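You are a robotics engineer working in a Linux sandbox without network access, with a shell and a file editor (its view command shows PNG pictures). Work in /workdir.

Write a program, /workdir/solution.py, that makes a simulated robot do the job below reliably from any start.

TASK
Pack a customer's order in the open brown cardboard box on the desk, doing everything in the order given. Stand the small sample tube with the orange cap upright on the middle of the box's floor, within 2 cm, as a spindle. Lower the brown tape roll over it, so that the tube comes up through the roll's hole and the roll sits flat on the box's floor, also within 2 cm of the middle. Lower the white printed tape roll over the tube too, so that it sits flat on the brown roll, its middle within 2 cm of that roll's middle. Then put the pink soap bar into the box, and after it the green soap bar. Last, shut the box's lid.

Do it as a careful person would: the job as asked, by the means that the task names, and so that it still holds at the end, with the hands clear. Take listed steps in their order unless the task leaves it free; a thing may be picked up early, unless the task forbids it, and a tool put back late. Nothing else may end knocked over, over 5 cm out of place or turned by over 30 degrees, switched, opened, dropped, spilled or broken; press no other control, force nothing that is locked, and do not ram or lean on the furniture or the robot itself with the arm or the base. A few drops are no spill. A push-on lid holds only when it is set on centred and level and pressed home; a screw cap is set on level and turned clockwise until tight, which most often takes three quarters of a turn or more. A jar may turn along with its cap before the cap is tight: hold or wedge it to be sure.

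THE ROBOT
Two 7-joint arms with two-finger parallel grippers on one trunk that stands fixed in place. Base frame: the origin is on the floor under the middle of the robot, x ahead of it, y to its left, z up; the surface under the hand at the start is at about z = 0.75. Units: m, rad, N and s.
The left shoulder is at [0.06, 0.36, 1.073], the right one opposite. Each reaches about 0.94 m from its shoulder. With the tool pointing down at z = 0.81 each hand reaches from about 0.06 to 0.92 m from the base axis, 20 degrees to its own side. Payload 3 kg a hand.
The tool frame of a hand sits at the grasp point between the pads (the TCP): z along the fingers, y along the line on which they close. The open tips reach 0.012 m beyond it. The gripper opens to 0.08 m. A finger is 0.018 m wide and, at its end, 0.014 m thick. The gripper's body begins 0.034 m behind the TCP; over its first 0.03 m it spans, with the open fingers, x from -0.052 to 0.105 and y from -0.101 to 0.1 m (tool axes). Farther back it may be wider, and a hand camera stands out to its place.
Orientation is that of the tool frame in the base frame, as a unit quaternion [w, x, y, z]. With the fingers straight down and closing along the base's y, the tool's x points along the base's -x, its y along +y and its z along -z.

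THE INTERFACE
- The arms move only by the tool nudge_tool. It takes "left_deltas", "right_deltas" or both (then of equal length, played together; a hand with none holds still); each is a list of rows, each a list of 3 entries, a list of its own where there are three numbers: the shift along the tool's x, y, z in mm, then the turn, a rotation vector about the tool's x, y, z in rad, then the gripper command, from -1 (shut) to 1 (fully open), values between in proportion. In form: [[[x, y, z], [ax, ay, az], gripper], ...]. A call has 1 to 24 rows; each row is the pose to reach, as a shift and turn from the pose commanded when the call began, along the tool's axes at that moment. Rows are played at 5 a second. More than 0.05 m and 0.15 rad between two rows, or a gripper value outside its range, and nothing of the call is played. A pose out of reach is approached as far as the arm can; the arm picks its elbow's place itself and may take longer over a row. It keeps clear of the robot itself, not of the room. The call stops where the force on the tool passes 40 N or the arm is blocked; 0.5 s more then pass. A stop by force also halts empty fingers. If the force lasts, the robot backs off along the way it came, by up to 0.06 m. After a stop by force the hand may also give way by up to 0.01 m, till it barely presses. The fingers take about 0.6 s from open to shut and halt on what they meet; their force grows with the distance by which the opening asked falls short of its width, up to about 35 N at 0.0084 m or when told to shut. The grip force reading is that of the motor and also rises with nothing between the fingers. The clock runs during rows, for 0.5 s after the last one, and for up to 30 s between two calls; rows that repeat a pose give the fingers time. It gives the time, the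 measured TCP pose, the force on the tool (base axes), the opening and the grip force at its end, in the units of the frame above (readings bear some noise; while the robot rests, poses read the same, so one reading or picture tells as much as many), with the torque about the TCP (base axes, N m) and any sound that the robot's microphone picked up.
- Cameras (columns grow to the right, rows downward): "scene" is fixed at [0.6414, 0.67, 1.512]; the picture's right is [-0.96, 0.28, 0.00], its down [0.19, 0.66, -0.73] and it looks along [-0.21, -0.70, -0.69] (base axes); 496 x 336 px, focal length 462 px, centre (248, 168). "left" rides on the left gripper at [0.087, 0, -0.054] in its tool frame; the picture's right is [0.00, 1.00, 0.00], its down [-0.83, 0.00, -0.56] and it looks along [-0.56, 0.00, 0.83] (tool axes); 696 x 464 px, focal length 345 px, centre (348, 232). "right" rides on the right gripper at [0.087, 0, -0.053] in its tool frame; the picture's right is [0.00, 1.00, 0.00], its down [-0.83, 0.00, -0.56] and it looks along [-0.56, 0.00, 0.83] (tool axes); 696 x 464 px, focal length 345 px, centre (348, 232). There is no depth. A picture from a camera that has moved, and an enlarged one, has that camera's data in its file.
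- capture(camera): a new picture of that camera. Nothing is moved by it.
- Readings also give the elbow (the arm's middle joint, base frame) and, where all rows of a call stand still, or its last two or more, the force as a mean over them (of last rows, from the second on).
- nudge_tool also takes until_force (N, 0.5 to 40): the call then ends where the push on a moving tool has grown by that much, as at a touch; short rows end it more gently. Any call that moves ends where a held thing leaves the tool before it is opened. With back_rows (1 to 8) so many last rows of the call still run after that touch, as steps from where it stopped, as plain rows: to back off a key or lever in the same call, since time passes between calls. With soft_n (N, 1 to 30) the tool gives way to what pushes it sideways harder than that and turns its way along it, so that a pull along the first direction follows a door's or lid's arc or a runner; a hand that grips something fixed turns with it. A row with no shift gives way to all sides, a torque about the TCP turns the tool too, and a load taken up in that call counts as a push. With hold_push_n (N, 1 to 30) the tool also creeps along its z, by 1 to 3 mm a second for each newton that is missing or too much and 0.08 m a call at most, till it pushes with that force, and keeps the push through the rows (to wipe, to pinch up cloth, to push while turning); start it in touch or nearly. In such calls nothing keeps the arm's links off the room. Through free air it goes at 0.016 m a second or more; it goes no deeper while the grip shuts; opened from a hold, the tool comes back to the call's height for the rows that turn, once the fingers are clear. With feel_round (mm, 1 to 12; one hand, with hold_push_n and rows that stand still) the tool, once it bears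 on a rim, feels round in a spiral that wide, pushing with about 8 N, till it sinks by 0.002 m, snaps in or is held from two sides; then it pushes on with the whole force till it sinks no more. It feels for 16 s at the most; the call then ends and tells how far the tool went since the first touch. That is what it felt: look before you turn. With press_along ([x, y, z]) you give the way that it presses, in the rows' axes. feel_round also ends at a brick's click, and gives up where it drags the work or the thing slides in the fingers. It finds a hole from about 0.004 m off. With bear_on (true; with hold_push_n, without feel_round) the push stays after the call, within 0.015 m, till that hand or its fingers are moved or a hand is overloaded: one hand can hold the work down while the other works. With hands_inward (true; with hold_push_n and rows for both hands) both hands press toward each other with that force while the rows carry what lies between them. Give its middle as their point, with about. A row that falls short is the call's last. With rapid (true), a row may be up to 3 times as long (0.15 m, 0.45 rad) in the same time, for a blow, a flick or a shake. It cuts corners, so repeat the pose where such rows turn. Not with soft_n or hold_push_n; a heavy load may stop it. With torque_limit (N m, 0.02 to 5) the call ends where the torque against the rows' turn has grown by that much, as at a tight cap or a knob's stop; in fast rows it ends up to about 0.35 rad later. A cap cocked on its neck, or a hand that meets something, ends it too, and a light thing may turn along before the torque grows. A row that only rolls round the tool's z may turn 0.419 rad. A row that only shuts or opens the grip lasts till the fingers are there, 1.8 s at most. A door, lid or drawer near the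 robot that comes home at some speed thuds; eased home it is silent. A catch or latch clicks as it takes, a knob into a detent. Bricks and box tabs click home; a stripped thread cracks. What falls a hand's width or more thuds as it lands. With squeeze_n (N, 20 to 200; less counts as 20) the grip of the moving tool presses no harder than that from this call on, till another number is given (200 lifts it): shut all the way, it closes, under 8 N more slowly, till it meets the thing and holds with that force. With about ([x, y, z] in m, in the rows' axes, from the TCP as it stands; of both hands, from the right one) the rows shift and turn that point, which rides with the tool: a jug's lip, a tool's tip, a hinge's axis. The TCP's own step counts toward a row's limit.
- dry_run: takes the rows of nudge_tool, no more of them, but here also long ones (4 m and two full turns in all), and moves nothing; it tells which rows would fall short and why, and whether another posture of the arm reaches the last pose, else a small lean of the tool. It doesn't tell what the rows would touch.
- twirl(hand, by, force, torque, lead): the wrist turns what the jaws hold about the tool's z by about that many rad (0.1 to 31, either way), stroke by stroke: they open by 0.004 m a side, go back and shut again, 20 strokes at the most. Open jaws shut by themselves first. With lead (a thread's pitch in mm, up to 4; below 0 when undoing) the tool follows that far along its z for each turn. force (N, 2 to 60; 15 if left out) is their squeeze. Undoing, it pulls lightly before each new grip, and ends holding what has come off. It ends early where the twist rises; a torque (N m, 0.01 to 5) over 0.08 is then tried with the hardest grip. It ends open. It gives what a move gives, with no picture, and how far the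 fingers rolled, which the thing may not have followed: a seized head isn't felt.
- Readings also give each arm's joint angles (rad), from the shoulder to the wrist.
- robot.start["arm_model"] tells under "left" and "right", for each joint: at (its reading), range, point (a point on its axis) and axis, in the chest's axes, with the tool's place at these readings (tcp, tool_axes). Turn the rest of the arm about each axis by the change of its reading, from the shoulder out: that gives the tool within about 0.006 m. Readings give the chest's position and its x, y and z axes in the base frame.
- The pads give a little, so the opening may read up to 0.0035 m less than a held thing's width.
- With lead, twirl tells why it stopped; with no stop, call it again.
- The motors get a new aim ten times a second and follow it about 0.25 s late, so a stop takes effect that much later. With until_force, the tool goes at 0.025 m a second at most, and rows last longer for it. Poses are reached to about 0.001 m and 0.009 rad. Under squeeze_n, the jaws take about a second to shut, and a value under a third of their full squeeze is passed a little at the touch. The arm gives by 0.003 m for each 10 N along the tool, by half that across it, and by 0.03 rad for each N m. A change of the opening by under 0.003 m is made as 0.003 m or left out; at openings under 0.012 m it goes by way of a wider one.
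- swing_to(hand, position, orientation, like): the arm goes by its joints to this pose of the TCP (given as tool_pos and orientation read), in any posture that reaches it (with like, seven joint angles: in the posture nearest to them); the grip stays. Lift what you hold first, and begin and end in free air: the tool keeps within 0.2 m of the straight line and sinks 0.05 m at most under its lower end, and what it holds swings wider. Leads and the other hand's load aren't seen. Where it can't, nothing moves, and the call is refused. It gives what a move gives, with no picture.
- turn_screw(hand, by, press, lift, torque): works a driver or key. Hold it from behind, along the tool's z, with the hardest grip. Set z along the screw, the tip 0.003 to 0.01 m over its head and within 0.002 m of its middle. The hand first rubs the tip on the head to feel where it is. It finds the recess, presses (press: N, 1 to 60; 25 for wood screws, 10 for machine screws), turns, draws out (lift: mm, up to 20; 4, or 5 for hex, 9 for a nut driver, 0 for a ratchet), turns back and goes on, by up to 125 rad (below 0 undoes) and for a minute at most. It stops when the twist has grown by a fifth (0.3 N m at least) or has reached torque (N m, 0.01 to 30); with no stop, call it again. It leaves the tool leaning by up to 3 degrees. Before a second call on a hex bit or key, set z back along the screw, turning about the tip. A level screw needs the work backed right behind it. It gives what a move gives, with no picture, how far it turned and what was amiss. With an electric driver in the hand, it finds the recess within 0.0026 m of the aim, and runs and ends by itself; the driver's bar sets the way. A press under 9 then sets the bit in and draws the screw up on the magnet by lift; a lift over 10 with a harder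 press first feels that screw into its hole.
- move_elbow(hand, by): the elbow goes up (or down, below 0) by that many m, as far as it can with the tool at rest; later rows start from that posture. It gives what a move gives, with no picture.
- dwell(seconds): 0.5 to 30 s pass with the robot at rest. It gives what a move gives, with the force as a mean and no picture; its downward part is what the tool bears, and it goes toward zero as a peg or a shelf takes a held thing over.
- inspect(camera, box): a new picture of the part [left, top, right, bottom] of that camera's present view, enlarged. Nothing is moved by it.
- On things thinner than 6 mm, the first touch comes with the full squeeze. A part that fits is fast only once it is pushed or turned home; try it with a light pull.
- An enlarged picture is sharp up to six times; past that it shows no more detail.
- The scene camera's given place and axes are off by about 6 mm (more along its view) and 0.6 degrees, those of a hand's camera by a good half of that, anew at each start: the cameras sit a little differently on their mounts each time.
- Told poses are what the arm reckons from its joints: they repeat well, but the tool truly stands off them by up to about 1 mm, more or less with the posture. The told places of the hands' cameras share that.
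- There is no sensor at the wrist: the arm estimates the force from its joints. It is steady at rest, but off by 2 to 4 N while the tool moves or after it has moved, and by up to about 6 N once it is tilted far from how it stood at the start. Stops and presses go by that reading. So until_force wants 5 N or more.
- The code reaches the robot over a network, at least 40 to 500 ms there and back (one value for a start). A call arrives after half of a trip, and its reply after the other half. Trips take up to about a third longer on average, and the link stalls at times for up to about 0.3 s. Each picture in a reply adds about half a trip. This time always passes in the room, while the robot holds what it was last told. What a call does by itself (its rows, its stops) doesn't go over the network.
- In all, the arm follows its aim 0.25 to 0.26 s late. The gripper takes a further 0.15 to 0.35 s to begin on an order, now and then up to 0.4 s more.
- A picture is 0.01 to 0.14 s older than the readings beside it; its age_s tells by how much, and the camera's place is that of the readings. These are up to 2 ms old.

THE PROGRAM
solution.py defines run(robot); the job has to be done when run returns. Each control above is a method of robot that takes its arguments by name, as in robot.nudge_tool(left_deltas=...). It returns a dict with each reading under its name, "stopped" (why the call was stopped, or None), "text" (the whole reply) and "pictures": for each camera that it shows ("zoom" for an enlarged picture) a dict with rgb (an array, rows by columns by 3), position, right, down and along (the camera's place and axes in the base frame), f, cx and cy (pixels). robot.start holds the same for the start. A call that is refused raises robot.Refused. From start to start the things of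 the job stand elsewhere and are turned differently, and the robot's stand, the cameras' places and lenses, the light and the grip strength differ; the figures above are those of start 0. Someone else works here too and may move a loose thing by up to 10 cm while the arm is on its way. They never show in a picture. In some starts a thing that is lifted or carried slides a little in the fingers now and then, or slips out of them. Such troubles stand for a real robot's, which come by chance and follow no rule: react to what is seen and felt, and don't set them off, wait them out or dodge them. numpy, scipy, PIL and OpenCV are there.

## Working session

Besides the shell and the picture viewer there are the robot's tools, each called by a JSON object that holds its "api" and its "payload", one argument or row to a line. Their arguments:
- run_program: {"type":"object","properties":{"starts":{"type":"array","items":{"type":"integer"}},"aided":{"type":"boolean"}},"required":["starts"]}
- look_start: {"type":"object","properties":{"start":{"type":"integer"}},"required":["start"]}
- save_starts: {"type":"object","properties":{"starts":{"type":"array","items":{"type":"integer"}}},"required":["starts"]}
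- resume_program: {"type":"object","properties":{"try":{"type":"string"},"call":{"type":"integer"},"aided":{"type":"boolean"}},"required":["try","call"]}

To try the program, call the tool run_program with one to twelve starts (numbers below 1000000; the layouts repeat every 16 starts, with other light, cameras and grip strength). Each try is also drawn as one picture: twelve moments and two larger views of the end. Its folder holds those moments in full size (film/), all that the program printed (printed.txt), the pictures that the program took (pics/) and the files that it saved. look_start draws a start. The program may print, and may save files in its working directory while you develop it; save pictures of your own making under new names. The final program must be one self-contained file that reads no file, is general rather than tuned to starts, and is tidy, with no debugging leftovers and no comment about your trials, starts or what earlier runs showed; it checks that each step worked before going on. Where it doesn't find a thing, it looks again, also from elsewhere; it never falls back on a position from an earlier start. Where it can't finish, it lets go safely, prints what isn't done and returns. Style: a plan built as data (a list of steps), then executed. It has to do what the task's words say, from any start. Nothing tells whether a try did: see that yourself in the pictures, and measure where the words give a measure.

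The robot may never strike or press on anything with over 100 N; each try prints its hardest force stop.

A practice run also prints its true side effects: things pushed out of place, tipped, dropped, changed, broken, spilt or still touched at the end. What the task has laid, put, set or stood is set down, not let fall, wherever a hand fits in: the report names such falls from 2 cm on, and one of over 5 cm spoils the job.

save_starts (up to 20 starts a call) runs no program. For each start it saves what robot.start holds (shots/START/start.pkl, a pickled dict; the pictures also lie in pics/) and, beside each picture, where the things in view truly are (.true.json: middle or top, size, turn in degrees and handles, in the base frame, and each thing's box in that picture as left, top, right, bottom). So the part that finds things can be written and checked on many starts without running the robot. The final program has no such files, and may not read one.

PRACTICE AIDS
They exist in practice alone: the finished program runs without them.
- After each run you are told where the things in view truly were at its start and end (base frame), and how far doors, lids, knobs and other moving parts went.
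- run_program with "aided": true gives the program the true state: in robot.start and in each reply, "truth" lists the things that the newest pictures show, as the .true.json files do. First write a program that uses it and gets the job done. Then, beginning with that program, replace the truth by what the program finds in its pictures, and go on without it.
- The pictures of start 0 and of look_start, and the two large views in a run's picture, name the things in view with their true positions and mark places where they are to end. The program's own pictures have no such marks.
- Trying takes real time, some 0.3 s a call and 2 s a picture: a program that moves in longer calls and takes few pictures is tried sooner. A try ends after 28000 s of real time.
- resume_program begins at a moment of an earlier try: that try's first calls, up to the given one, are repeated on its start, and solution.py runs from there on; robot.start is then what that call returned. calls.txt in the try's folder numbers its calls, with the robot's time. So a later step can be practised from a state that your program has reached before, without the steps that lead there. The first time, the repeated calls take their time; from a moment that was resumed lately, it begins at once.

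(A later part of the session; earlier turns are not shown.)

```bash
cd /workdir; ls; wc -l src/*.py; cat src/a_head.py src/b_view.py
```

```text
build.sh
dev
pics
runs
shots
solution.py
src
start0
   91 src/a_head.py
  352 src/b_view.py
  283 src/c_hand.py
  313 src/d_job.py
  176 src/e_plan.py
 1215 total
"""Pack an order: tube, two tape rolls over it, two soap bars, then shut the lid.

Things are found by fitting their outlines to the edges in the hand cameras' pictures.
The rolls are held from inside their holes, so that the hand stays over the middle of the
box. The hand does not fit down beside the rolls, so each soap bar is first stood on its
end and then lowered by its top. Lengths are in m, angles in degrees.
"""
from dataclasses import dataclass, replace

import cv2
import numpy as np
from scipy.ndimage import maximum_filter1d
from scipy.optimize import least_squares
from scipy.spatial import cKDTree
from scipy.spatial.transform import Rotation

DESK = 0.75
BOX_HALF = np.array([0.085, 0.142])  # across the box (x, away from the hinge) and along it
BOX_HEIGHT = 0.113
CARD = 0.004
FLOOR = DESK + CARD
RIM = DESK + BOX_HEIGHT
LID_OPEN = 120.0
LID_LENGTH = 0.17
TAB_LENGTH = 0.02
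TUBE_RADIUS, TUBE_LENGTH, CAP_LENGTH = 0.0145, 0.075, 0.017
ROLL_RADIUS, CORE_RADIUS, HOLE_RADIUS, ROLL_HEIGHT = 0.058, 0.038, 0.0353, 0.048
SOAP_HALF = np.array([0.038, 0.026, 0.012])
WIDE_OPEN = 0.08
DESK_AREA = np.array([[0.15, -0.24], [0.85, 0.65]])
UP = np.array([0.0, 0.0, 1.0])


# ---------------------------------------------------------------- geometry

def turn(axis, angle):
    cos, sin = np.cos(np.radians(angle)), np.sin(np.radians(angle))
    return np.roll([[1.0, 0.0, 0.0], [0.0, cos, -sin], [0.0, sin, cos]], "xyz".index(axis), (0, 1))


def heading(yaw):
    return np.array([np.cos(np.radians(yaw)), np.sin(np.radians(yaw)), 0.0])


def bearing(vector):
    return np.degrees(np.arctan2(vector[1], vector[0]))


def wrap(angle, middle=0.0):
    return (angle - middle + 180.0) % 360.0 - 180.0 + middle


def apart(a, b):
    """Level distance between two points."""
    return float(np.linalg.norm(np.asarray(a)[:2] - np.asarray(b)[:2]))


def circle(radius, z, count=24):
    angles = np.linspace(0, 2 * np.pi, count, endpoint=False)
    return np.c_[radius * np.cos(angles), radius * np.sin(angles), np.full(count, z)]


def rectangle(half, z):
    return np.array([[sx * half[0], sy * half[1], z] for sx, sy in ((1, 1), (-1, 1), (-1, -1), (1, -1))])


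def rounded_bar(half, corner=0.007, bevel=0.003):
    points = []
    for z, inset in ((half[2], bevel), (half[2] - bevel, 0.0)):
        for middle in rectangle(half[:2] - corner, 0.0):
            points += [middle + circle(corner - inset, side * z, 12) for side in (1, -1)]
    return np.vstack(points)


def block(low, high, step=0.006):
    """Points on the faces of a block."""
    ticks = [np.linspace(a, b, int(np.ceil((b - a) / step)) + 1) for a, b in zip(low, high)]
    points = np.stack(np.meshgrid(*ticks, indexing="ij"), -1).reshape(-1, 3)
    return points[(np.isclose(points, low) | np.isclose(points, high)).any(1)]


def along_loop(corners, measure, count):
    """Evenly spread points and tangents on a closed line; measure gives its corners' spacing."""
    lengths = np.linalg.norm(np.roll(measure, -1, 0) - measure, axis=1) + 1e-9
    starts = np.r_[0.0, np.cumsum(lengths)]
    at = (np.arange(count) + 0.5) / count * starts[-1]
    side = np.searchsorted(starts, at) - 1
    chord = (np.roll(corners, -1, 0) - corners)[side]
    points = corners[side] + chord * ((at - starts[side]) / lengths[side])[:, None]
    return points, chord / (np.linalg.norm(chord, axis=1, keepdims=True) + 1e-12)


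# ---------------------------------------------------------------- pictures

class View:
    """A picture with its camera, its edges, and the parts that the hand hides."""

    def __init__(self, picture, offset=None, hidden=()):
        self.told = picture
        self.focal = picture["f"]
        self.centre = np.array([picture["cx"], picture["cy"]]) - 0.5
        self.mount(np.zeros(6) if offset is None else offset)
        logs = np.log(picture["rgb"].astype(np.float32) + 10.0)
        red, green, blue = logs[..., 0], logs[..., 1], logs[..., 2]
        self.size = np.array(red.shape[::-1])
        # Desk, paper and card all lie on a line from grey to brown. Warmth runs along that
        # line; tint runs across it, from green to pink.
        self.warmth = cv2.GaussianBlur(red - blue, (0, 0), 2.0)
        self.tint = cv2.GaussianBlur(red - green - 0.75 * (green - blue), (0, 0), 2.5)
        self.light = cv2.GaussianBlur(logs.max(2), (0, 0), 2.0)
        self.light -= np.percentile(self.light, 65)
        self.clear = np.ones(red.shape, np.uint8)
        for points in hidden:
            pixels = self.project(points[self.depth(points) > 0.02]).astype(np.int32)
            cv2.fillConvexPoly(self.clear, cv2.convexHull(pixels), 0)
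        self.clear = cv2.erode(self.clear, np.ones((25, 25), np.uint8))
        self._find_edges([cv2.GaussianBlur(logs.mean(2), (0, 0), 0.9), 1.5 * self.warmth, 3.0 * self.tint])

    def mount(self, offset):
        """Correct the told camera by a shift and a turn along its own axes."""
        axes = np.array([self.told[key] for key in ("right", "down", "along")], float)
        self.position = np.asarray(self.told["position"]) + offset[:3] @ axes
        self.axes = Rotation.from_rotvec(offset[3:]).as_matrix().T @ axes

    def _find_edges(self, layers):
        slopes = [(cv2.Scharr(layer, cv2.CV_32F, 1, 0) / 32, cv2.Scharr(layer, cv2.CV_32F, 0, 1) / 32)
                  for layer in layers]
        cos2 = sum(gx * gx - gy * gy for gx, gy in slopes)
        sin2 = sum(2 * gx * gy for gx, gy in slopes)
        cos2, sin2 = cv2.GaussianBlur(cos2, (0, 0), 0.7), cv2.GaussianBlur(sin2, (0, 0), 0.7)
        strength = np.sqrt(np.hypot(cos2, sin2))
        angle = 0.5 * np.arctan2(sin2, cos2)
        nx, ny = np.cos(angle), np.sin(angle)
        rows, columns = np.indices(strength.shape, dtype=np.float32)
        before, after = (cv2.remap(strength, columns + s * nx, rows + s * ny, cv2.INTER_LINEAR,
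                                   borderMode=cv2.BORDER_REPLICATE) for s in (-1, 1))
        least = max(0.004, 2.0 * float(np.percentile(strength, 35)))
        ridge = (strength > before) & (strength >= after) & (strength > least) & (self.clear > 0)
        before, peak, after = before[ridge], strength[ridge], after[ridge]
        shift = 0.5 * (before - after) / (before - 2 * peak + after)
        self.normals = np.c_[nx[ridge], ny[ridge]]
        self.edges = np.c_[columns[ridge], rows[ridge]] + shift[:, None] * self.normals
        self.weights = np.r_[np.clip(peak / (2.0 * least), 0, 1), 0.0]
        self._trees = {}

    def depth(self, points):
        return (points - self.position) @ self.axes[2]

    def project(self, points):
        local = (points - self.position) @ self.axes.T
        return local[..., :2] / np.maximum(local[..., 2:], 1e-3) * self.focal + self.centre

    def _lookup(self, layer, pixels):
        index = np.clip(np.rint(pixels), 0, self.size - 1).astype(int)
        return layer[index[..., 1], index[..., 0]]

    def sample(self, layer, points):
        return self._lookup(layer, self.project(points))

    def shows(self, points):
        pixels = self.project(points)
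        inside = ((pixels > 3) & (pixels < self.size - 4)).all(-1)
        return inside & (self._lookup(self.clear, pixels) > 0)

    def covers(self, hull, points, margin):
        """Which of the points lie behind a convex thing, or within margin pixels of its outline."""
        outline = cv2.convexHull(self.project(hull).astype(np.float32))
        return np.array([cv2.pointPolygonTest(outline, pixel, True) > -margin
                         for pixel in self.project(points).tolist()], bool)

    def match(self, points, tangents, slack):
        """For each point of an outline: how well an edge bears it out (0 to 1), and which edge.

        slack is the miss, in pixels, that still counts; the edge's direction counts too."""
        slack = 1.3 ** np.rint(np.log(slack) / np.log(1.3))

        def keys(pixels, normals):
            nx, ny = normals[..., 0], normals[..., 1]
            return np.concatenate([pixels / slack, 1.6 * np.stack([nx * nx - ny * ny, 2 * nx * ny], -1)], -1)

        if slack not in self._trees:
            self._trees[slack] = cKDTree(keys(self.edges, self.normals), balanced_tree=False)
        pixels = self.project(points)
        way = self.project(points + 1e-3 * tangents) - pixels
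        way /= np.linalg.norm(way, axis=-1, keepdims=True) + 1e-9
        miss, index = self._trees[slack].query(keys(pixels, way[..., ::-1] * [1, -1]), distance_upper_bound=2.5)
        return np.exp(-0.5 * miss ** 2) * self.weights[index] * self.shows(points), index

    def support(self, points, tangents, slack):
        """The share of an outline that edges bear out; an outline mostly unseen scores low."""
        seen = np.maximum(self.shows(points).sum(-1), 0.5 * points.shape[-2])
        return self.match(points, tangents, slack)[0].sum(-1) / seen

    def misses(self, points, index):
        return ((self.project(points) - self.edges[index]) * self.normals[index]).sum(-1)


# ---------------------------------------------------------------- things

def around(view, layer, places, radius, count=8):
    return view.sample(layer, places[:, None] + circle(radius, 0.0, count))


def any_colour(view, places):
    return np.ones(len(places), bool)


def is_cap(view, places):
    """Whether places are warm, not dark, and unlike their surroundings; glare may pale the orange."""
    contrast = 0.0
    for layer, weight in ((view.warmth, 1.0), (view.light, 1.0), (view.tint, 3.0)):
        nearby = around(view, layer, places, 0.024, 12)
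        contrast += weight * np.abs(nearby - view.sample(layer, places)[:, None])
    warm = around(view, view.warmth, places, 0.005, 4).min(1) > 0.3
    return warm & (np.median(contrast, axis=1) > 0.12) & (view.sample(view.light, places) > -0.6)


def is_brown_ring(view, places):
    return np.median(around(view, view.warmth, places, 0.048, 12), axis=1) > 0.34


def is_pastel(view, places, least_tint):
    """How well places pass for soap: bright, and pinker (or greener, below 0) than their surroundings."""
    tint = around(view, view.tint, places, 0.008).mean(1) - np.median(around(view, view.tint, places, 0.06, 16), 1)
    light = around(view, view.light, places, 0.008).min(1)
    return (tint / least_tint > 1) * (light > -0.6) * np.minimum(1.0, 1.1 + light)


@dataclass(frozen=True, eq=False)
class Kind:
    """What a thing looks like, in its own frame."""
    name: str
    hull: np.ndarray  # points whose convex hull is the thing
    loops: tuple  # sharp edges that show from above
    rests: dict  # how it may rest: name -> (turn, yaws to try)
    colour: object  # (view, points on its top) -> how well the colour fits there, 0 to 1
    slack: float = 0.004  # coarseness of the search
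    least_score: float = 0.42


def tube_kind():
    top, foot = CAP_LENGTH / 2, CAP_LENGTH / 2 - TUBE_LENGTH
    hull = np.vstack([circle(TUBE_RADIUS, top), circle(TUBE_RADIUS, -top), circle(TUBE_RADIUS - 0.001, foot)])
    rests = {"upright": (np.eye(3), [0]), "lying": (turn("y", 90), range(0, 360, 6))}
    return Kind("tube", hull, (circle(TUBE_RADIUS - 0.0003, top),), rests, is_cap)


def roll_kind(name, colour):
    top = ROLL_HEIGHT / 2
    hull = np.vstack([circle(ROLL_RADIUS, top), circle(ROLL_RADIUS, -top)])
    loops = tuple(circle(radius, top, 48) for radius in (ROLL_RADIUS - 0.0003, CORE_RADIUS, HOLE_RADIUS))
    return Kind(name, hull, loops, {"upright": (np.eye(3), [0])}, colour)


def soap_kind(name, colour):
    yaws = range(0, 180, 9)
    rests = {"lying": (np.eye(3), yaws), "on edge": (turn("x", 90), yaws), "upright": (turn("y", -90), yaws)}
    return Kind(name, rounded_bar(SOAP_HALF), (), rests, colour)


TUBE = tube_kind()
BROWN_ROLL = roll_kind("brown tape roll", is_brown_ring)
WHITE_ROLL = roll_kind("white tape roll", lambda view, places: ~is_brown_ring(view, places))
PINK_SOAP = soap_kind("pink soap bar", lambda view, places: is_pastel(view, places, 0.015))
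GREEN_SOAP = soap_kind("green soap bar", lambda view, places: is_pastel(view, places, -0.035))
BOX = Kind("box", np.vstack([rectangle(BOX_HALF, 0.0), rectangle(BOX_HALF, BOX_HEIGHT)]),
           (rectangle(BOX_HALF, BOX_HEIGHT), rectangle(BOX_HALF - CARD, BOX_HEIGHT), rectangle(BOX_HALF - CARD, CARD)),
           {"upright": (np.eye(3), range(-30, 31, 3))},
           any_colour, slack=0.007, least_score=0.36)
ROLLS, SOAPS = (BROWN_ROLL, WHITE_ROLL), (PINK_SOAP, GREEN_SOAP)
GOODS = (TUBE, *ROLLS, *SOAPS)


@dataclass(frozen=True, eq=False)
class Thing:
    """A thing at rest on a level surface."""
    kind: Kind
    rest: str
    xy: np.ndarray
    yaw: float
    level: float = DESK
    score: float = 0.0

    @property
    def axes(self):
        return turn("z", self.yaw) @ self.kind.rests[self.rest][0]

    @property
    def position(self):
        return np.r_[self.xy, self.level - (self.kind.hull @ self.kind.rests[self.rest][0][2]).min()]

    @property
    def hull(self):
        return self.kind.hull @ self.axes.T + self.position

    @property
    def top(self):
        return self.hull[:, 2].max()

    def solids(self):
        """Convex pieces that make up the thing; the box has four walls and an open lid."""
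        if self.kind is not BOX:
            return [self.hull]
        outer, inner = (loop @ self.axes.T + self.position for loop in BOX.loops[:2])
        walls = [np.array([outer[i - 1], outer[i], inner[i - 1], inner[i]]) for i in range(4)]
        radii = np.linspace(0.0, LID_LENGTH + TAB_LENGTH, 25)
        return walls + [np.array([lid_point(self, LID_OPEN, radius, side * BOX_HALF[1]) for radius in pair
                                  for side in (1, -1)]) for pair in zip(radii, radii[1:])]

    def local(self, x, y, z):
        """The point at height z that lies x along the thing's heading and y to the left of it."""
        return np.r_[self.xy, z] + x * heading(self.yaw) + y * heading(self.yaw + 90)

    def outline(self, view, count):
        """Points and tangents of the edges that the thing shows to a camera."""
        axes, position = self.axes, self.position
        lines = []
        if axes[2, 2] > 0.9:
            for loop in self.kind.loops:
                loop = loop @ axes.T + position
                lines.append(along_loop(loop, loop, count))
        if self.kind is not BOX:
            hull = self.kind.hull @ axes.T + position
            pixels = view.project(hull).astype(np.float32)
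            ring = cv2.convexHull(pixels, returnPoints=False)[:, 0]
            lines.append(along_loop(hull[ring], pixels[ring], count))
        return tuple(np.vstack(part) for part in zip(*lines))


def lid_point(box, angle, radius, along, behind=0.0):
    """A point of the lid when it is open by angle, or one behind its outer face."""
    out, _, up = turn("y", -angle) @ [radius, 0.0, behind]
    return box.local(out - BOX_HALF[0], along, RIM + up)


def pixel_size(view, thing):
    return max(view.depth(np.r_[thing.xy, thing.top]), 0.05) / view.focal


def refine(view, thing, rises=False, play=0.8):
    """Slide and turn a thing until its outline lies on the picture's edges, and score it.

    With rises, its height is fitted too. play scales how far off it may be at first."""
    fine = max(1.2, 0.0007 / pixel_size(view, thing))
    turns = len(thing.kind.rests[thing.rest][1]) > 1
    for slack in np.geomspace(max(play * thing.kind.slack / pixel_size(view, thing), fine), fine, 9):
        points, tangents = thing.outline(view, 72)
        weights, index = view.match(points, tangents, slack)
        used = weights > 0.05
        if used.sum() < 12:
            return replace(thing, score=0.0)
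        points, index, root = points[used], index[used], np.sqrt(weights[used])
        misses = view.misses(points, index)
        ways = (heading(0), heading(90), UP * rises, np.cross(UP, points - thing.position) * 10.0 * turns)
        slopes = np.stack([view.misses(points + 1e-4 * way, index) - misses for way in ways], 1)
        slopes *= root[:, None] / 1e-4
        step = np.linalg.solve(slopes.T @ slopes + 1e5 * np.eye(4), -slopes.T @ (misses * root))
        thing = replace(thing, xy=thing.xy + step[:2], level=thing.level + step[2],
                        yaw=thing.yaw + np.degrees(10.0 * step[3]))
    points, tangents = thing.outline(view, 72)
    score = view.support(points, tangents, fine)
    if turns and thing.kind is not BOX:  # plain shapes must be borne out all round
        parts = np.where(view.shows(points), view.match(points, tangents, fine)[0], 0.25)
        score = np.sort(sum(np.roll(parts, shift) for shift in range(12)) / 12)[:48].mean()
    return replace(thing, score=float(score))


def likeness(view, thing):
    """How well the colours fit a thing in its place; a lying tube also shows its pale label."""
    top = np.r_[thing.xy, thing.top]
    if thing.kind is TUBE and thing.rest == "lying":
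        cap, label = view.sample(view.warmth, np.array([top, top - 0.03 * heading(thing.yaw)]))
        if label > 0.7 * cap:
            return 0.0
    return thing.kind.colour(view, top[None])[0]


def search(view, kind, middle, reach, level=DESK, rests=None, by_colour=True):
    """The best fit of a kind of thing within reach of a point, or None."""
    step = 1.3 * kind.slack
    ticks = np.arange(-round(reach / step), round(reach / step) + 1) * step
    cells = np.stack(np.meshgrid(ticks, ticks), -1).reshape(-1, 2)
    cells = cells[np.linalg.norm(cells, axis=1) <= reach] + np.asarray(middle)[:2]
    cells = cells[((cells > DESK_AREA[0]) & (cells < DESK_AREA[1])).all(1)]
    fits = []
    for rest in rests or kind.rests:
        top = Thing(kind, rest, np.zeros(2), 0.0, level).top
        places = np.c_[cells, np.full(len(cells), top)]
        places = places[view.shows(places) | (kind is BOX)]
        if by_colour and len(places):
            places = places[kind.colour(view, places) > 0]
        places = places[:, :2]
        tiles, member = np.unique(np.floor(places / (8 * step)), axis=0, return_inverse=True)
        guesses = []
        for tile in range(len(tiles)):
            group = places[member.ravel() == tile]
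            shifts = np.c_[group - group.mean(0), np.zeros(len(group))]
            for yaw in kind.rests[rest][1]:
                thing = Thing(kind, rest, group.mean(0), yaw, level)
                points, tangents = thing.outline(view, 24)
                scores = view.support(points + shifts[:, None], tangents, kind.slack / pixel_size(view, thing))
                guesses += [replace(thing, xy=group[i], score=scores[i]) for i in np.argsort(-scores)[:2]]
        fits += [refine(view, guess) for guess in sorted(guesses, key=lambda guess: -guess.score)[:10]]
    if kind is BOX and fits:  # the rim's inner and outer edges are easily taken for each other
        best = max(fits, key=lambda fit: fit.score)
        fits += [refine(view, replace(best, xy=best.xy + CARD * heading(yaw)[:2]), play=0.2) for yaw in (0, 90, 180, 270)]
    if by_colour:
        fits = [replace(fit, score=fit.score * likeness(view, fit)) for fit in fits]
    return max(fits, key=lambda fit: fit.score, default=None)


# Straight edges of one finger in the tool frame, in mm; y counts from the pad's face.
FINGER_EDGES = np.array([
    [(7.3, 12.9, 10.5), (6.5, 1.0, 10.8)], [(8.9, 9.3, 8.0), (9.0, 9.4, -5.8)],
    [(8.7, 14.4, 7.9), (8.7, 14.6, -5.8)], [(7.8, 8.0, -6.3), (-8.9, 8.3, -6.0)],
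    [(-9.0, 8.4, -5.7), (-8.8, 0.4, -5.6)], [(-9.1, 0.4, -5.7), (-9.1, 0.3, 0.7)],
    [(9.0, 15.7, -6.2), (10.4, 22.3, -18.3)]]) / 1000


def calibrate(picture, tcp, axes):
    """How a hand's camera truly sits, from where it shows the open fingers; None if it doesn't."""
    view = View(picture)
    starts, chords = FINGER_EDGES[:, 0] + [0, WIDE_OPEN / 2, 0], FINGER_EDGES[:, 1] - FINGER_EDGES[:, 0]
    points = np.vstack([starts + share * chords for share in np.linspace(0.1, 0.9, 12)])
    tangents = np.tile(chords / np.linalg.norm(chords, axis=1, keepdims=True), (12, 1))
    points, tangents = (np.r_[part, part * [1, -1, 1]] @ axes.T for part in (points, tangents))
    points += tcp
    ticks = np.arange(-9, 10) * 0.001
    shifts = np.stack(np.meshgrid(ticks, ticks, ticks), -1).reshape(-1, 3)
    shifts = shifts[np.linalg.norm(shifts, axis=1) < 0.0095] * [1, 1, 1.7]
    scores = view.support(points[::3] - (shifts @ view.axes)[:, None], tangents[::3], 3.0)
    offset = np.r_[shifts[scores.argmax()], 0.0, 0.0, 0.0]
    spread = np.r_[0.002, 0.002, [0.0045] * 4]

    def misses(values, used, index):
        view.mount(values)
        return np.r_[4.0 * values / spread, view.misses(points[used], index[used])]

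    for slack in (3.0, 2.0, 1.5, 1.2):
        view.mount(offset)
        weights, index = view.match(points, tangents, slack)
        offset = least_squares(misses, offset, x_scale=spread, loss="soft_l1", args=(weights > 0.2, index)).x
    return offset if view.support(points, tangents, 1.2) > 0.6 else None
```

```bash
cd /workdir; cat src/c_hand.py
```

```text
# ---------------------------------------------------------------- hands

class Trouble(Exception):
    """Something did not go as planned; the step may be tried again."""


@dataclass(frozen=True, eq=False)
class Pose:
    """A pose of the tool. At yaw 0 its camera is on the robot's side; tilt raises the camera."""
    position: np.ndarray
    yaw: float
    tilt: float = 0.0

    @property
    def axes(self):
        return turn("z", self.yaw) @ turn("y", 180.0 + self.tilt)

    def raised(self, by):
        return replace(self, position=self.position + by * UP)

    def carry(self, points):
        return points @ self.axes.T + self.position


CAMERA_PLACE, CAMERA_VIEW = np.array([0.087, 0.0, -0.054]), np.array([-0.56, 0.0, 0.83])
LINK_RADIUS = 0.06
HAND_BODY = np.vstack([
    block((-0.02, -0.1, -0.1), (0.02, 0.1, -0.034)),
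    block((-0.052, -0.018, -0.082), (-0.02, 0.018, -0.046)),
    block((0.02, -0.02, -0.1), (0.08, 0.02, -0.062)),
    block((-0.013, -0.02, -0.013), (0.013, 0.02, 0.013)) @ turn("y", -34).T + [0.0885, 0.0, -0.065],
    block((-0.06, -0.06, -0.26), (0.06, 0.06, -0.1), 0.012)])
FINGER = np.vstack([block((-0.009, 0.0, -0.006), (0.009, 0.0146, 0.012)),
                    block((-0.0105, 0.008, -0.034), (0.0105, 0.026, -0.012))])


def fingers(opening):
    finger = FINGER + [0.0, opening / 2, 0.0]
    return [finger, finger * [1, -1, 1]]


@dataclass(frozen=True)
class Jaws:
    """Openings for one way of holding a thing."""
    approach: float
    command: float
    holding: float
    release: float
    squeeze: float = 200.0


INSIDE_JAWS = Jaws(approach=0.02, command=0.06, holding=0.043, release=0.0345)


def outside_jaws(thing, yaw):
    """Jaws for gripping a tube or a bar with the tool at this yaw."""
    width = round(float(np.ptp(thing.hull @ heading(yaw + 90))), 3)
    return Jaws(min(width + 0.032, WIDE_OPEN), 0.0, width, width + 0.011, 25.0 if thing.kind is TUBE else 200.0)


@dataclass(frozen=True, eq=False)
class Way:
    """One way of moving a thing: which hand takes it how, and where it sets it down."""
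    hand: object
    jaws: Jaws
    thing: Thing
    grip: Pose
    result: Thing
    goal: Pose
    drawback: float = 0.0

    @property
    def load(self):
        """The thing's hull in the tool's frame."""
        return (self.thing.hull - self.grip.position) @ self.grip.axes


class Arm:
    """A model of an arm's joints (in rad), to foresee how it will follow the tool."""

    def __init__(self, model, chest):
        self.zero, self.limits = np.array(model["at"]), np.array(model["range"])
        self.axes = np.array(model["axis"]) / np.linalg.norm(model["axis"], axis=1, keepdims=True)
        self.points, self.tcp = np.add(model["point"], chest), np.add(model["tcp"], chest)
        self.tool_axes = np.array(model["tool_axes"]).T

    def place(self, angles):
        """For rows of joint angles: the joints' axes and points, the TCP and the tool's axes."""
        turned, moved = np.tile(np.eye(3), (len(angles), 1, 1)), 0.0
        axes, points = [], []
        for axis, point, angle in zip(self.axes, self.points, (angles - self.zero).T):
            axes.append(turned @ axis)
            points.append(turned @ point + moved)
            turned = turned @ Rotation.from_rotvec(np.outer(angle, axis)).as_matrix()
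            moved = points[-1] - turned @ point
        return np.stack(axes, 1), np.stack(points, 1), turned @ self.tcp + moved, turned @ self.tool_axes

    def follow(self, angles, positions, tool_axes):
        """The least change of rows of angles that takes the tool to nearby poses.

        Also gives the miss that is left, how nimble the arm is there, and points along its links."""
        for _ in range(2):
            axes, points, tcp, present = self.place(angles)
            error = np.c_[positions - tcp, Rotation.from_matrix(tool_axes @ present.transpose(0, 2, 1)).as_rotvec()]
            slopes = np.concatenate([np.cross(axes, tcp[:, None] - points), axes], 2)
            square = slopes.transpose(0, 2, 1) @ slopes
            angles = angles + (slopes @ np.linalg.solve(square + 1e-4 * np.eye(6), error[..., None]))[..., 0]
        shoulder, elbow, wrist = points[:, 1], points[:, 3], points[:, 5]
        links = np.vstack([np.linspace(shoulder, elbow, 5)[2:], np.linspace(elbow, wrist, 8)])
        return angles, np.linalg.norm(error[:, :3], axis=1), np.sqrt(np.abs(np.linalg.det(square))), links


class Hand:
    """One arm with its gripper and camera."""

    def __init__(self, robot, name):
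        self.robot, self.name = robot, name
        self.side = 1 if name == "left" else -1
        self.arm = Arm(robot.start["arm_model"][name], robot.start["chest position"])
        self.home = Pose(np.array([0.42, 0.46 * self.side, 1.15]), 0.0)
        self.readings = robot.start
        self.opening = WIDE_OPEN
        self.way = None  # set while the hand has hold of a thing
        self.camera_offset = None

    @property
    def position(self):
        return np.array(self.readings[self.name + "_tool_pos"])

    @property
    def axes(self):
        return Rotation.from_quat(np.roll(self.readings[self.name + "_orientation"], -1)).as_matrix()

    @property
    def pose(self):
        axes = self.axes
        yaw = bearing(axes[:, 1]) - 90.0
        return Pose(self.position, yaw, np.degrees(np.arctan2(-axes[:, 2] @ heading(yaw), -axes[2, 2])))

    @property
    def width(self):
        return self.readings[self.name + "_grip_width"]

    @property
    def joints(self):
        return np.array(self.readings[self.name + "_joint angles"])

    @property
    def holds(self):
        return self.way is not None and abs(self.width - self.way.jaws.holding) < 0.007

    @property
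    def is_parked(self):
        return apart(self.position, self.home.position) < 0.03

    def parts(self):
        """The fingers and their load, each as points in the tool's frame."""
        return fingers(self.width) + ([self.way.load] if self.way else [])

    def _marks(self, poses):
        """Poses as rows of numbers, each yaw counted so that the wrist need not pass its stop."""
        middles = [bearing(pose.position - self.arm.points[0]) - 45.0 * self.side for pose in poses]
        return np.array([[*pose.position, wrap(pose.yaw, middle), pose.tilt] for pose, middle in zip(poses, middles)])

    def route(self, poses, step, swing=8.0):
        """Poses at most step and swing apart, from the first of poses (left out) through the others."""
        marks, route = self._marks(poses), []
        for start, end in zip(marks, marks[1:]):
            span = end - start
            count = int(np.ceil(max(np.linalg.norm(span[:3]) / step, np.linalg.norm(span[3:]) / swing, 1.0) - 1e-6))
            route += [Pose(mark[:3], *mark[3:]) for mark in np.linspace(start, end, count + 1)[1:]]
        return route

    def efforts(self, tours, things):
        """A cost for each list of poses, gone through from here; infinite if the arm cannot do it well.

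        The arm moves its joints as little as it can. Where it is clumsy its elbow swings out and down."""
        terrain, here = Terrain(things, LINK_RADIUS, DESK), self.pose
        marks = np.stack([self._marks([here, *tour]) for tour in tours], 1)
        angles = np.tile(self.joints, (len(tours), 1))
        travel, strain = np.zeros(len(tours)), np.zeros(len(tours))
        for start, end in zip(marks, marks[1:]):
            count = int(np.ceil(np.abs((end - start) / [0.04, 0.04, 0.04, 12.0, 8.0]).max() + 1e-6))
            for mark in np.linspace(start, end, count + 1)[1:]:
                axes = Rotation.from_euler("ZY", mark[:, 3:] + [0.0, 180.0], degrees=True).as_matrix()
                before, (angles, miss, nimble, links) = angles, self.arm.follow(angles, mark[:, :3], axes)
                spare = np.minimum(angles - self.arm.limits[:, 0], self.arm.limits[:, 1] - angles).min(1)
                room = terrain.gaps(links).min(0) - LINK_RADIUS
                travel += np.linalg.norm(angles - before, axis=1)
                strain = np.max([strain, miss / 0.01, (0.06 - nimble) / 0.04, (0.35 - spare) / 0.3,
                                 (0.05 - room) / 0.045, (np.abs(angles[:, 2]) - 0.6) / 0.8], axis=0)
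        return np.where(strain < 1.0, 0.04 * travel + strain ** 2, np.inf)

    def raise_elbow(self):
        """Bring the elbow back up if it has drifted aside. A shoulder that has turned over is undone at home."""
        if abs(self.joints[2]) > np.pi / 2 and self.is_parked:
            self.readings = self.robot.swing_to(hand=self.name, position=self.position.tolist(), like=self.arm.zero.tolist(),
                                                orientation=self.readings[self.name + "_orientation"])
        if abs(self.joints[2]) > 0.45:
            self.readings = self.robot.move_elbow(hand=self.name, by=0.3)

    def _rows(self, route):
        position, axes = self.position, self.axes
        rows, last = [], np.zeros(3)
        for pose in route:
            rotation = Rotation.from_matrix(axes.T @ pose.axes).as_rotvec()
            if np.linalg.norm(rotation - last) > np.pi:  # go on past half a turn, not back round
                rotation *= 1.0 - 2.0 * np.pi / np.linalg.norm(rotation)
            shift, last = (pose.position - position) @ axes * 1000, rotation
            rows.append([shift.tolist(), rotation.tolist(), 2.0 * self.opening / WIDE_OPEN - 1.0])
        return {self.name + "_deltas": rows}

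    def reaches(self, poses):
        """Whether the robot itself finds the way through these poses in reach."""
        route = self.route([self.pose, *poses], 1.0, 45.0)
        return "every row is in reach" in self.robot.dry_run(**self._rows(route))["text"]

    def move(self, poses, step=0.045, feel=None):
        """Go through poses. With feel (N) a touch ends the move, and True tells of it."""
        route = self.route([self.pose, *poses], step)
        options = {"until_force": feel} if feel else {}
        for first in range(0, len(route), 20):
            self.readings = self.robot.nudge_tool(**self._rows(route[first:first + 20]), **options)
            stopped = self.readings["stopped"]
            if self.way and (not self.holds or "left the tool" in (stopped or "")):
                raise Trouble(f"the {self.way.thing.kind.name} slipped out of the fingers")
            if stopped and feel and "force" in stopped:
                return True
            if stopped:
                raise Trouble(f"the {self.name} hand was stopped: {stopped}")
        if np.linalg.norm(self.position - route[-1].position) > 0.01:
            raise Trouble(f"the {self.name} hand fell short of its pose")
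        return False

    def lower(self, pose, beyond=0.0):
        """Go down gently to a pose, and on by beyond, until a touch; tells how far above the pose it ends."""
        height = self.position[2] - pose.position[2]
        near = min(0.012, height)
        if not self.move([pose.raised(height), pose.raised(near)], 0.02, feel=7.0):
            self.move([pose.raised(-beyond)], 0.003, feel=5.0)
        return self.position[2] - pose.position[2]

    def set_jaws(self, opening, **options):
        """Open or shut the fingers, and wait until they are there or have met something."""
        self.opening, before = opening, np.inf
        for _ in range(5):
            self.readings = self.robot.nudge_tool(**self._rows([self.pose]), **options)
            if abs(self.width - opening) < 0.0015 or abs(self.width - before) < 0.001:
                return
            before = self.width

    def look(self):
        picture = self.robot.capture(camera=self.name)["pictures"][self.name]
        if self.camera_offset is None and self.width > WIDE_OPEN - 0.001:
            self.camera_offset = calibrate(picture, self.position, self.axes)
        hidden = [self.pose.carry(part) for part in self.parts()]
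        return View(picture, self.camera_offset, hidden)


class Terrain:
    """How high the known things stand over each place of the desk, widened by a margin."""
    CELL, CORNER = 0.002, np.array([-0.1, -0.8])

    def __init__(self, things, margin, ground):
        heights = np.full((600, 800), ground, np.float32)
        solids = [solid for thing in things for solid in thing.solids()]
        for solid in sorted(solids, key=lambda solid: solid[:, 2].max()):
            outline = cv2.convexHull(self._cells(solid)[:, ::-1].astype(np.int32))
            cv2.fillConvexPoly(heights, outline, max(ground, solid[:, 2].max()))
        size = 2 * round(margin / self.CELL) + 1
        self.heights = cv2.dilate(heights, cv2.getStructuringElement(cv2.MORPH_ELLIPSE, (size, size)))

    def _cells(self, points):
        return np.clip(np.rint((points[..., :2] - self.CORNER) / self.CELL), 0, [599, 799]).astype(int)

    def gaps(self, points):
        cells = self._cells(points)
        return points[..., 2] - self.heights[cells[..., 0], cells[..., 1]]

    def clearance(self, points):
        return float(self.gaps(points).min())
```

```bash
cd /workdir; cat src/d_job.py
```

```text
# ---------------------------------------------------------------- the workplace

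HOVER = 0.08  # height of the last look before a grip
STANDING_TILTS = ((-15.0, 75.0), (42.0, -48.0))  # at which a lying thing is taken, and stood on its end
BOX_TILT = 15.0  # tilt at which the hand and its camera fit into the box
DESK_MIDDLE = np.array([0.55, 0.15])
OVERVIEWS = ((0.62, -0.02), (0.62, 0.22))
CLOSER_LOOKS = ((0.7, 0.1), (0.7, -0.08), (0.5, -0.12), (0.48, 0.08), (0.5, 0.28), (0.7, 0.28),
                (0.55, 0.45), (0.32, 0.35), (0.32, 0.15))


class Job:
    """The two hands and what they know of the desk."""

    def __init__(self, robot):
        self.robot = robot
        self.hands = [Hand(robot, "right"), Hand(robot, "left")]
        self.things = {}  # kind -> where it was last seen
        self.hints = {}  # kind -> where to look first when it is lost
        self.spots = {}  # kind -> where it first stood, which is a level place on the desk

    @property
    def box(self):
        return self.things[BOX]

    def in_box(self, xy):
        return BOX in self.things and (np.abs((xy - self.box.xy) @ self.box.axes[:2, :2]) < BOX_HALF).all()

    def level_for(self, kind):
        """The height in the box on which a thing belongs."""
        return FLOOR + ROLL_HEIGHT if kind is WHITE_ROLL else FLOOR

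    # ------------------------------------------------------------ getting about

    def make_room(self, hand):
        for other in self.hands:
            if other is not hand and not other.is_parked:
                self.travel(other, other.home)

    def easiest(self, options):
        """Of options (hand, poses, drawback), the index of the easiest that the robot finds in reach."""
        costs = np.array([drawback for _, _, drawback in options], float)
        for hand, other in zip(self.hands, self.hands[::-1]):
            own = [index for index, option in enumerate(options) if option[0] is hand]
            if own:
                if abs(hand.joints[2]) > np.pi / 2:
                    self.make_room(other)
                hand.raise_elbow()
                costs[own] += hand.efforts([options[index][1] for index in own], self.things.values())
                costs[own] += 0.0 if other.is_parked else 0.3
        for index in np.argsort(costs)[:min(8, np.isfinite(costs).sum())]:
            hand, poses, _ = options[index]
            self.make_room(hand)
            if hand.reaches(poses):
                return index
        return None

    def travel(self, hand, goal):
        """Go to a pose in free air, over whatever stands on the way. A load is carried low."""
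        if goal is not hand.home:
            self.make_room(hand)
        step = 0.03 if hand.way else 0.045
        route = [hand.pose, *hand.route([hand.pose, goal], step)]
        terrain = Terrain(self.things.values(), 0.018, DESK + 0.04)
        points = np.vstack([HAND_BODY, *hand.parts(), *fingers(hand.opening if not hand.way else hand.width)])
        planned = np.array([pose.position[2] for pose in route])
        heights = planned + 0.015 - [terrain.clearance(pose.carry(points)) for pose in route]
        heights = maximum_filter1d(np.maximum(heights, planned.min() if hand.way else planned), 3)
        heights = np.minimum(np.maximum.accumulate(heights), np.maximum.accumulate(heights[::-1])[::-1])
        end = goal.raised(max(0.0, 0.015 - terrain.clearance(goal.carry(points))))
        hand.move([pose.raised(by) for pose, by in zip(route, heights - planned)] + [end], step)

    def look_at(self, point, distance, yaws=range(0, 360, 30), hands=None):
        """A picture of a point, taken steeply from above with the handier hand."""
        poses = [Pose(np.asarray(point), yaw, 27.0) for yaw in yaws]
        poses = [replace(pose, position=pose.carry(-CAMERA_PLACE - distance * CAMERA_VIEW)) for pose in poses]
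        options = [(hand, [pose], 0.0) for hand in hands or self.hands for pose in poses]
        best = self.easiest(options)
        if best is None:
            raise Trouble("no hand can look there")
        hand, (pose,), _ = options[best]
        hand.opening = WIDE_OPEN
        self.travel(hand, pose)
        return hand.look()

    # ------------------------------------------------------------ finding things

    def notice(self, view, kind, middle, reach, level=DESK, rests=None):
        """Note where a picture shows a thing, if it does."""
        thing = search(view, kind, middle, reach, level, rests)
        if thing is None or thing.score < kind.least_score:
            return None
        if level > DESK and not self.in_box(thing.xy):
            return None
        if level <= FLOOR and kind is not BOX:
            thing = refine(view, replace(thing, level=FLOOR if self.in_box(thing.xy) else DESK))
        self.things[kind] = thing
        return thing

    def track(self, view, thing):
        """Note where a thing is now. At its last place its outline alone tells it, whatever the glare."""
        kept = search(view, thing.kind, thing.xy, 0.008, thing.level, [thing.rest], by_colour=False)
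        found = self.notice(view, thing.kind, thing.xy, 0.11, thing.level)
        if kept and kept.score > (found.score if found else 0.34):
            found = self.things[thing.kind] = kept
        return found

    def survey(self):
        """Find the box, and get an overview of the desk with each hand."""
        for x, y, distance in ((0.35, -0.05, 0.33), (0.38, 0.1, 0.36), (0.38, -0.18, 0.36), (0.45, 0.0, 0.38)):
            view = self.look_at((x, y, RIM), distance, [0.0])
            if self.notice(view, BOX, (x, y), 0.2):
                break
        else:
            raise Trouble("the box is not to be seen")
        views = [view] + [self.look_at((*place, DESK), 0.35, hands=[hand]) for hand, place in zip(self.hands, OVERVIEWS)]
        for kind in GOODS:
            usual = next(iter(kind.rests))
            fits = [fit for fit in (search(view, kind, DESK_MIDDLE, 0.42, DESK, [usual]) for view in views) if fit]
            best = max(fits, key=lambda fit: fit.score, default=None)
            if best and best.score > kind.least_score:
                self.things[kind], self.spots[kind] = best, best.xy

    def look_into_box(self, aside=0.0, is_open=True):
        """A picture from above the box, which is measured afresh; what is packed goes along with it."""
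        for distance in (0.25, 0.25, 0.33):
            before = self.box
            view = self.look_at(before.local(0.015, aside, RIM), distance, [before.yaw])
            if self.notice(view, BOX, before.xy, 0.13):
                for kind, thing in self.things.items():
                    if thing.level > DESK and apart(before.xy, self.box.xy) > 0.007:
                        self.things[kind] = replace(thing, xy=thing.xy + self.box.xy - before.xy)
                if apart(before.xy, self.box.xy) < 0.025:
                    return view
            elif not is_open:
                return view
        raise Trouble("the box is not to be seen")

    def find(self, kind):
        """Look for a thing from one place after another, on the desk and on what is packed."""
        for place in ([self.hints[kind]] if kind in self.hints else []) + [*CLOSER_LOOKS, self.box.xy]:
            try:
                view = self.look_at((*place, DESK), 0.3)
            except Trouble:
                continue
            tops = [thing.top for thing in self.things.values() if thing.kind in ROLLS and thing.level > DESK]
            if (tops and self.notice(view, kind, self.box.xy, 0.07, max(tops))) or self.notice(view, kind, place, 0.25):
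                return
        raise Trouble(f"the {kind.name} is not to be seen")

    def lose(self, kind, hint):
        self.things.pop(kind, None)
        self.hints[kind] = np.asarray(hint)[:2]

    # ------------------------------------------------------------ ways to move a thing

    def ways_to_box(self, thing, hand):
        """Take an upright thing by its top, to go to its place in the box."""
        box, level = self.box, self.level_for(thing.kind)
        if thing.kind in SOAPS:
            taken = [other.xy for other in self.things.values() if other.kind in SOAPS and other.level == FLOOR]
            ends = [box.local(0.018, side * 0.098, 0.0)[:2] for side in (1, -1)]
            ends = [end for end in ends if all(apart(end, other) > 0.1 for other in taken)]
            goals = [(end, box.yaw + quarter) for end in ends for quarter in (90, -90)]
            jaws, depth, tilt, yaws = outside_jaws(thing, thing.yaw), 0.003, 0.0, (thing.yaw, thing.yaw + 180)
        else:
            goals = [(box.xy, box.yaw)]
            jaws, depth = (INSIDE_JAWS, 0.001) if thing.kind in ROLLS else (outside_jaws(thing, 0.0), 0.01)
            tilt, yaws = BOX_TILT, box.yaw + np.arange(0, 360, 15)
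        height = thing.top - depth - thing.level
        for yaw in yaws:
            for xy, goal_yaw in goals:
                facing_in = (box.xy - xy) @ heading(goal_yaw)[:2] >= 0
                yield Way(hand, jaws, thing, Pose(np.r_[thing.xy, thing.level + height], yaw, tilt),
                          replace(thing, xy=xy, yaw=goal_yaw, level=level),
                          Pose(np.r_[xy, level + height], goal_yaw, tilt), 0.0 if facing_in else 0.3)

    def ways_to_spots(self, thing, hand, grip, rest, tilt, drawback=0.0):
        """Ways to set a thing down on the desk, with the tool at another tilt, and to rest so."""
        jaws = outside_jaws(thing, grip.yaw)
        for spot in [*self.spots.values()] or [thing.xy]:
            for yaw in range(0, 360, 30):
                result = replace(thing, rest=rest, xy=spot, yaw=thing.yaw + yaw - grip.yaw, level=DESK)
                goal = Pose(result.position, yaw, tilt)
                goal = replace(goal, position=goal.carry((grip.position - thing.position) @ grip.axes))
                yield Way(hand, jaws, thing, grip, result, goal, drawback + abs(spot[0] - DESK_MIDDLE[0]))

    def ways_to_stand(self, thing, hand):
        """Take a lying thing by one end (a tube by its cap), and stand it on the other."""
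        for end in (thing.yaw,) if thing.kind is TUBE else (thing.yaw, thing.yaw + 180):
            inset = ((thing.hull - thing.position) @ heading(end)).max() - 0.012
            point = np.r_[thing.xy, max(thing.level + 0.018, thing.top - 0.016)] + inset * heading(end)
            for before, after in STANDING_TILTS:
                grip = Pose(point, end if after < before else end + 180, before)
                yield from self.ways_to_spots(thing, hand, grip, "upright", after)

    def ways_to_shift(self, thing, hand):
        """Take a tube or a bar in any way that fits, just to set it down where there is more room."""
        point = np.r_[thing.hull[:, :2].mean(0), max(thing.level + 0.018, thing.top - 0.006)]
        for yaw in thing.yaw + np.arange(0, 360, 90):
            for tilt in (0.0, 20.0, 40.0):
                for way in self.ways_to_spots(thing, hand, Pose(point, yaw, tilt), thing.rest, tilt):
                    if way.jaws.holding < 0.06 and apart(way.result.xy, thing.xy) > 0.04:
                        yield way

    def choose(self, thing):
        """The easiest way to move a thing on that is in reach and leaves room round the hand."""
        others = [other for other in self.things.values() if other.kind is not thing.kind]
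        roomy, tight = Terrain(others, 0.02, 0.0), Terrain(others, 0.004, 0.0)
        for family in (self.ways_to_box if thing.rest == "upright" else self.ways_to_stand, self.ways_to_shift):
            ways, options = [], []
            for way in (way for hand in self.hands for way in family(thing, hand)):
                shape = np.vstack([HAND_BODY, *fingers(way.jaws.approach)])
                points = [way.grip.carry(shape)]
                poses = [way.grip.raised(HOVER), way.grip, way.goal.raised(HOVER), way.goal]
                if way.result.level == DESK:
                    on_top = Pose(np.r_[way.result.xy, way.result.top], way.goal.yaw)
                    points += [way.goal.carry(shape), on_top.carry(shape), way.result.hull]
                    poses += [on_top.raised(HOVER)]
                if tight.clearance(np.vstack(points)) > 0.001:
                    ways.append(way)
                    options.append((way.hand, poses, way.drawback + (roomy.clearance(np.vstack(points)) < 0.01)))
            best = self.easiest(options)
            if best is not None:
                return ways[best]
        raise Trouble(f"no hand can get at the {thing.kind.name}")

    # ------------------------------------------------------------ handling

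    def pick_up(self, kind):
        """Take hold of a thing after a last look from right above it, and lift it."""
        if kind not in self.things:
            self.find(kind)
        way = self.choose(self.things[kind])
        for _ in range(4):
            hand = way.hand
            hand.opening = way.jaws.approach
            self.travel(hand, way.grip.raised(HOVER))
            view = hand.look()
            for other in list(self.things.values()):
                if other.kind in GOODS and other.kind is not kind and other.level == DESK:
                    self.track(view, other)
            if not self.track(view, way.thing):
                self.lose(kind, way.thing.xy)
                self.find(kind)
                way = self.choose(self.things[kind])
                continue
            aimed, way = way, self.choose(self.things[kind])
            if way.hand is hand and way.jaws == aimed.jaws and way.grip.tilt == aimed.grip.tilt \
                    and apart(way.grip.position, hand.position) < 0.015 and abs(wrap(way.grip.yaw - aimed.grip.yaw)) < 20:
                break
        else:
            raise Trouble(f"the {kind.name} does not stay where it was seen")
        self.lose(kind, way.thing.xy)
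        if hand.lower(way.grip) > 0.004:
            hand.move([hand.pose.raised(HOVER)])
            raise Trouble(f"the hand met something above the {kind.name}")
        hand.way = way
        hand.set_jaws(way.jaws.command, squeeze_n=way.jaws.squeeze)
        if not hand.holds:
            raise Trouble(f"the fingers missed the {kind.name}")
        hand.move([hand.pose.raised(0.05)], 0.02)
        return way

    def let_go(self, hand):
        """Ease the fingers and draw them up. A roll that clings to them is set down once more."""
        jaws, low, hand.way = hand.way.jaws, hand.pose, None
        for narrower in (0.0, 0.003, 0.006):
            hand.set_jaws(jaws.release - narrower)
            hand.move([low.raised(0.022)], 0.011)
            if jaws is not INSIDE_JAWS:
                break
            hand.set_jaws(jaws.command)
            if hand.width > jaws.command - 0.006:
                break
            hand.lower(low)
        hand.move([low.raised(0.09)], 0.03)

    def set_down(self, hand, goal, result):
        """Lower the load until it is borne, and let go."""
        on_rim = result.kind in SOAPS and result.level == FLOOR
        beyond = goal.position[2] - (RIM - 0.033) if on_rim else 0.008
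        if hand.lower(goal, beyond) > 0.016 and hand.lower(goal, beyond) > 0.016:
            hand.move([hand.pose.raised(0.05)], 0.02)
            raise Trouble(f"the {result.kind.name} met something on its way down")
        self.things[result.kind] = result
        self.let_go(hand)

    def check_box_unmoved(self, view):
        box = self.box
        kept, best = refine(view, box), search(view, BOX, box.xy, 0.11)
        best = best if best and best.score > kept.score + 0.08 else kept
        if best.score < 0.2 or apart(best.xy, box.xy) > 0.008:
            raise Trouble("the box has been moved")

    def recover(self):
        """Put back whatever a hand still holds, and get the fingers clear."""
        for hand in self.hands:
            way = hand.way
            try:
                if hand.holds:
                    self.travel(hand, way.grip.raised(0.05))
                    self.set_down(hand, way.grip, way.thing)
            except Trouble as trouble:
                print(f"While putting it back, {trouble}.")
            if hand.holds:
                hand.lower(replace(hand.pose, position=np.r_[hand.position[:2], way.grip.position[2]]))
            if hand.way:
                self.lose(way.thing.kind, hand.position)
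                self.let_go(hand)
                self.robot.dwell(seconds=1.5)
```

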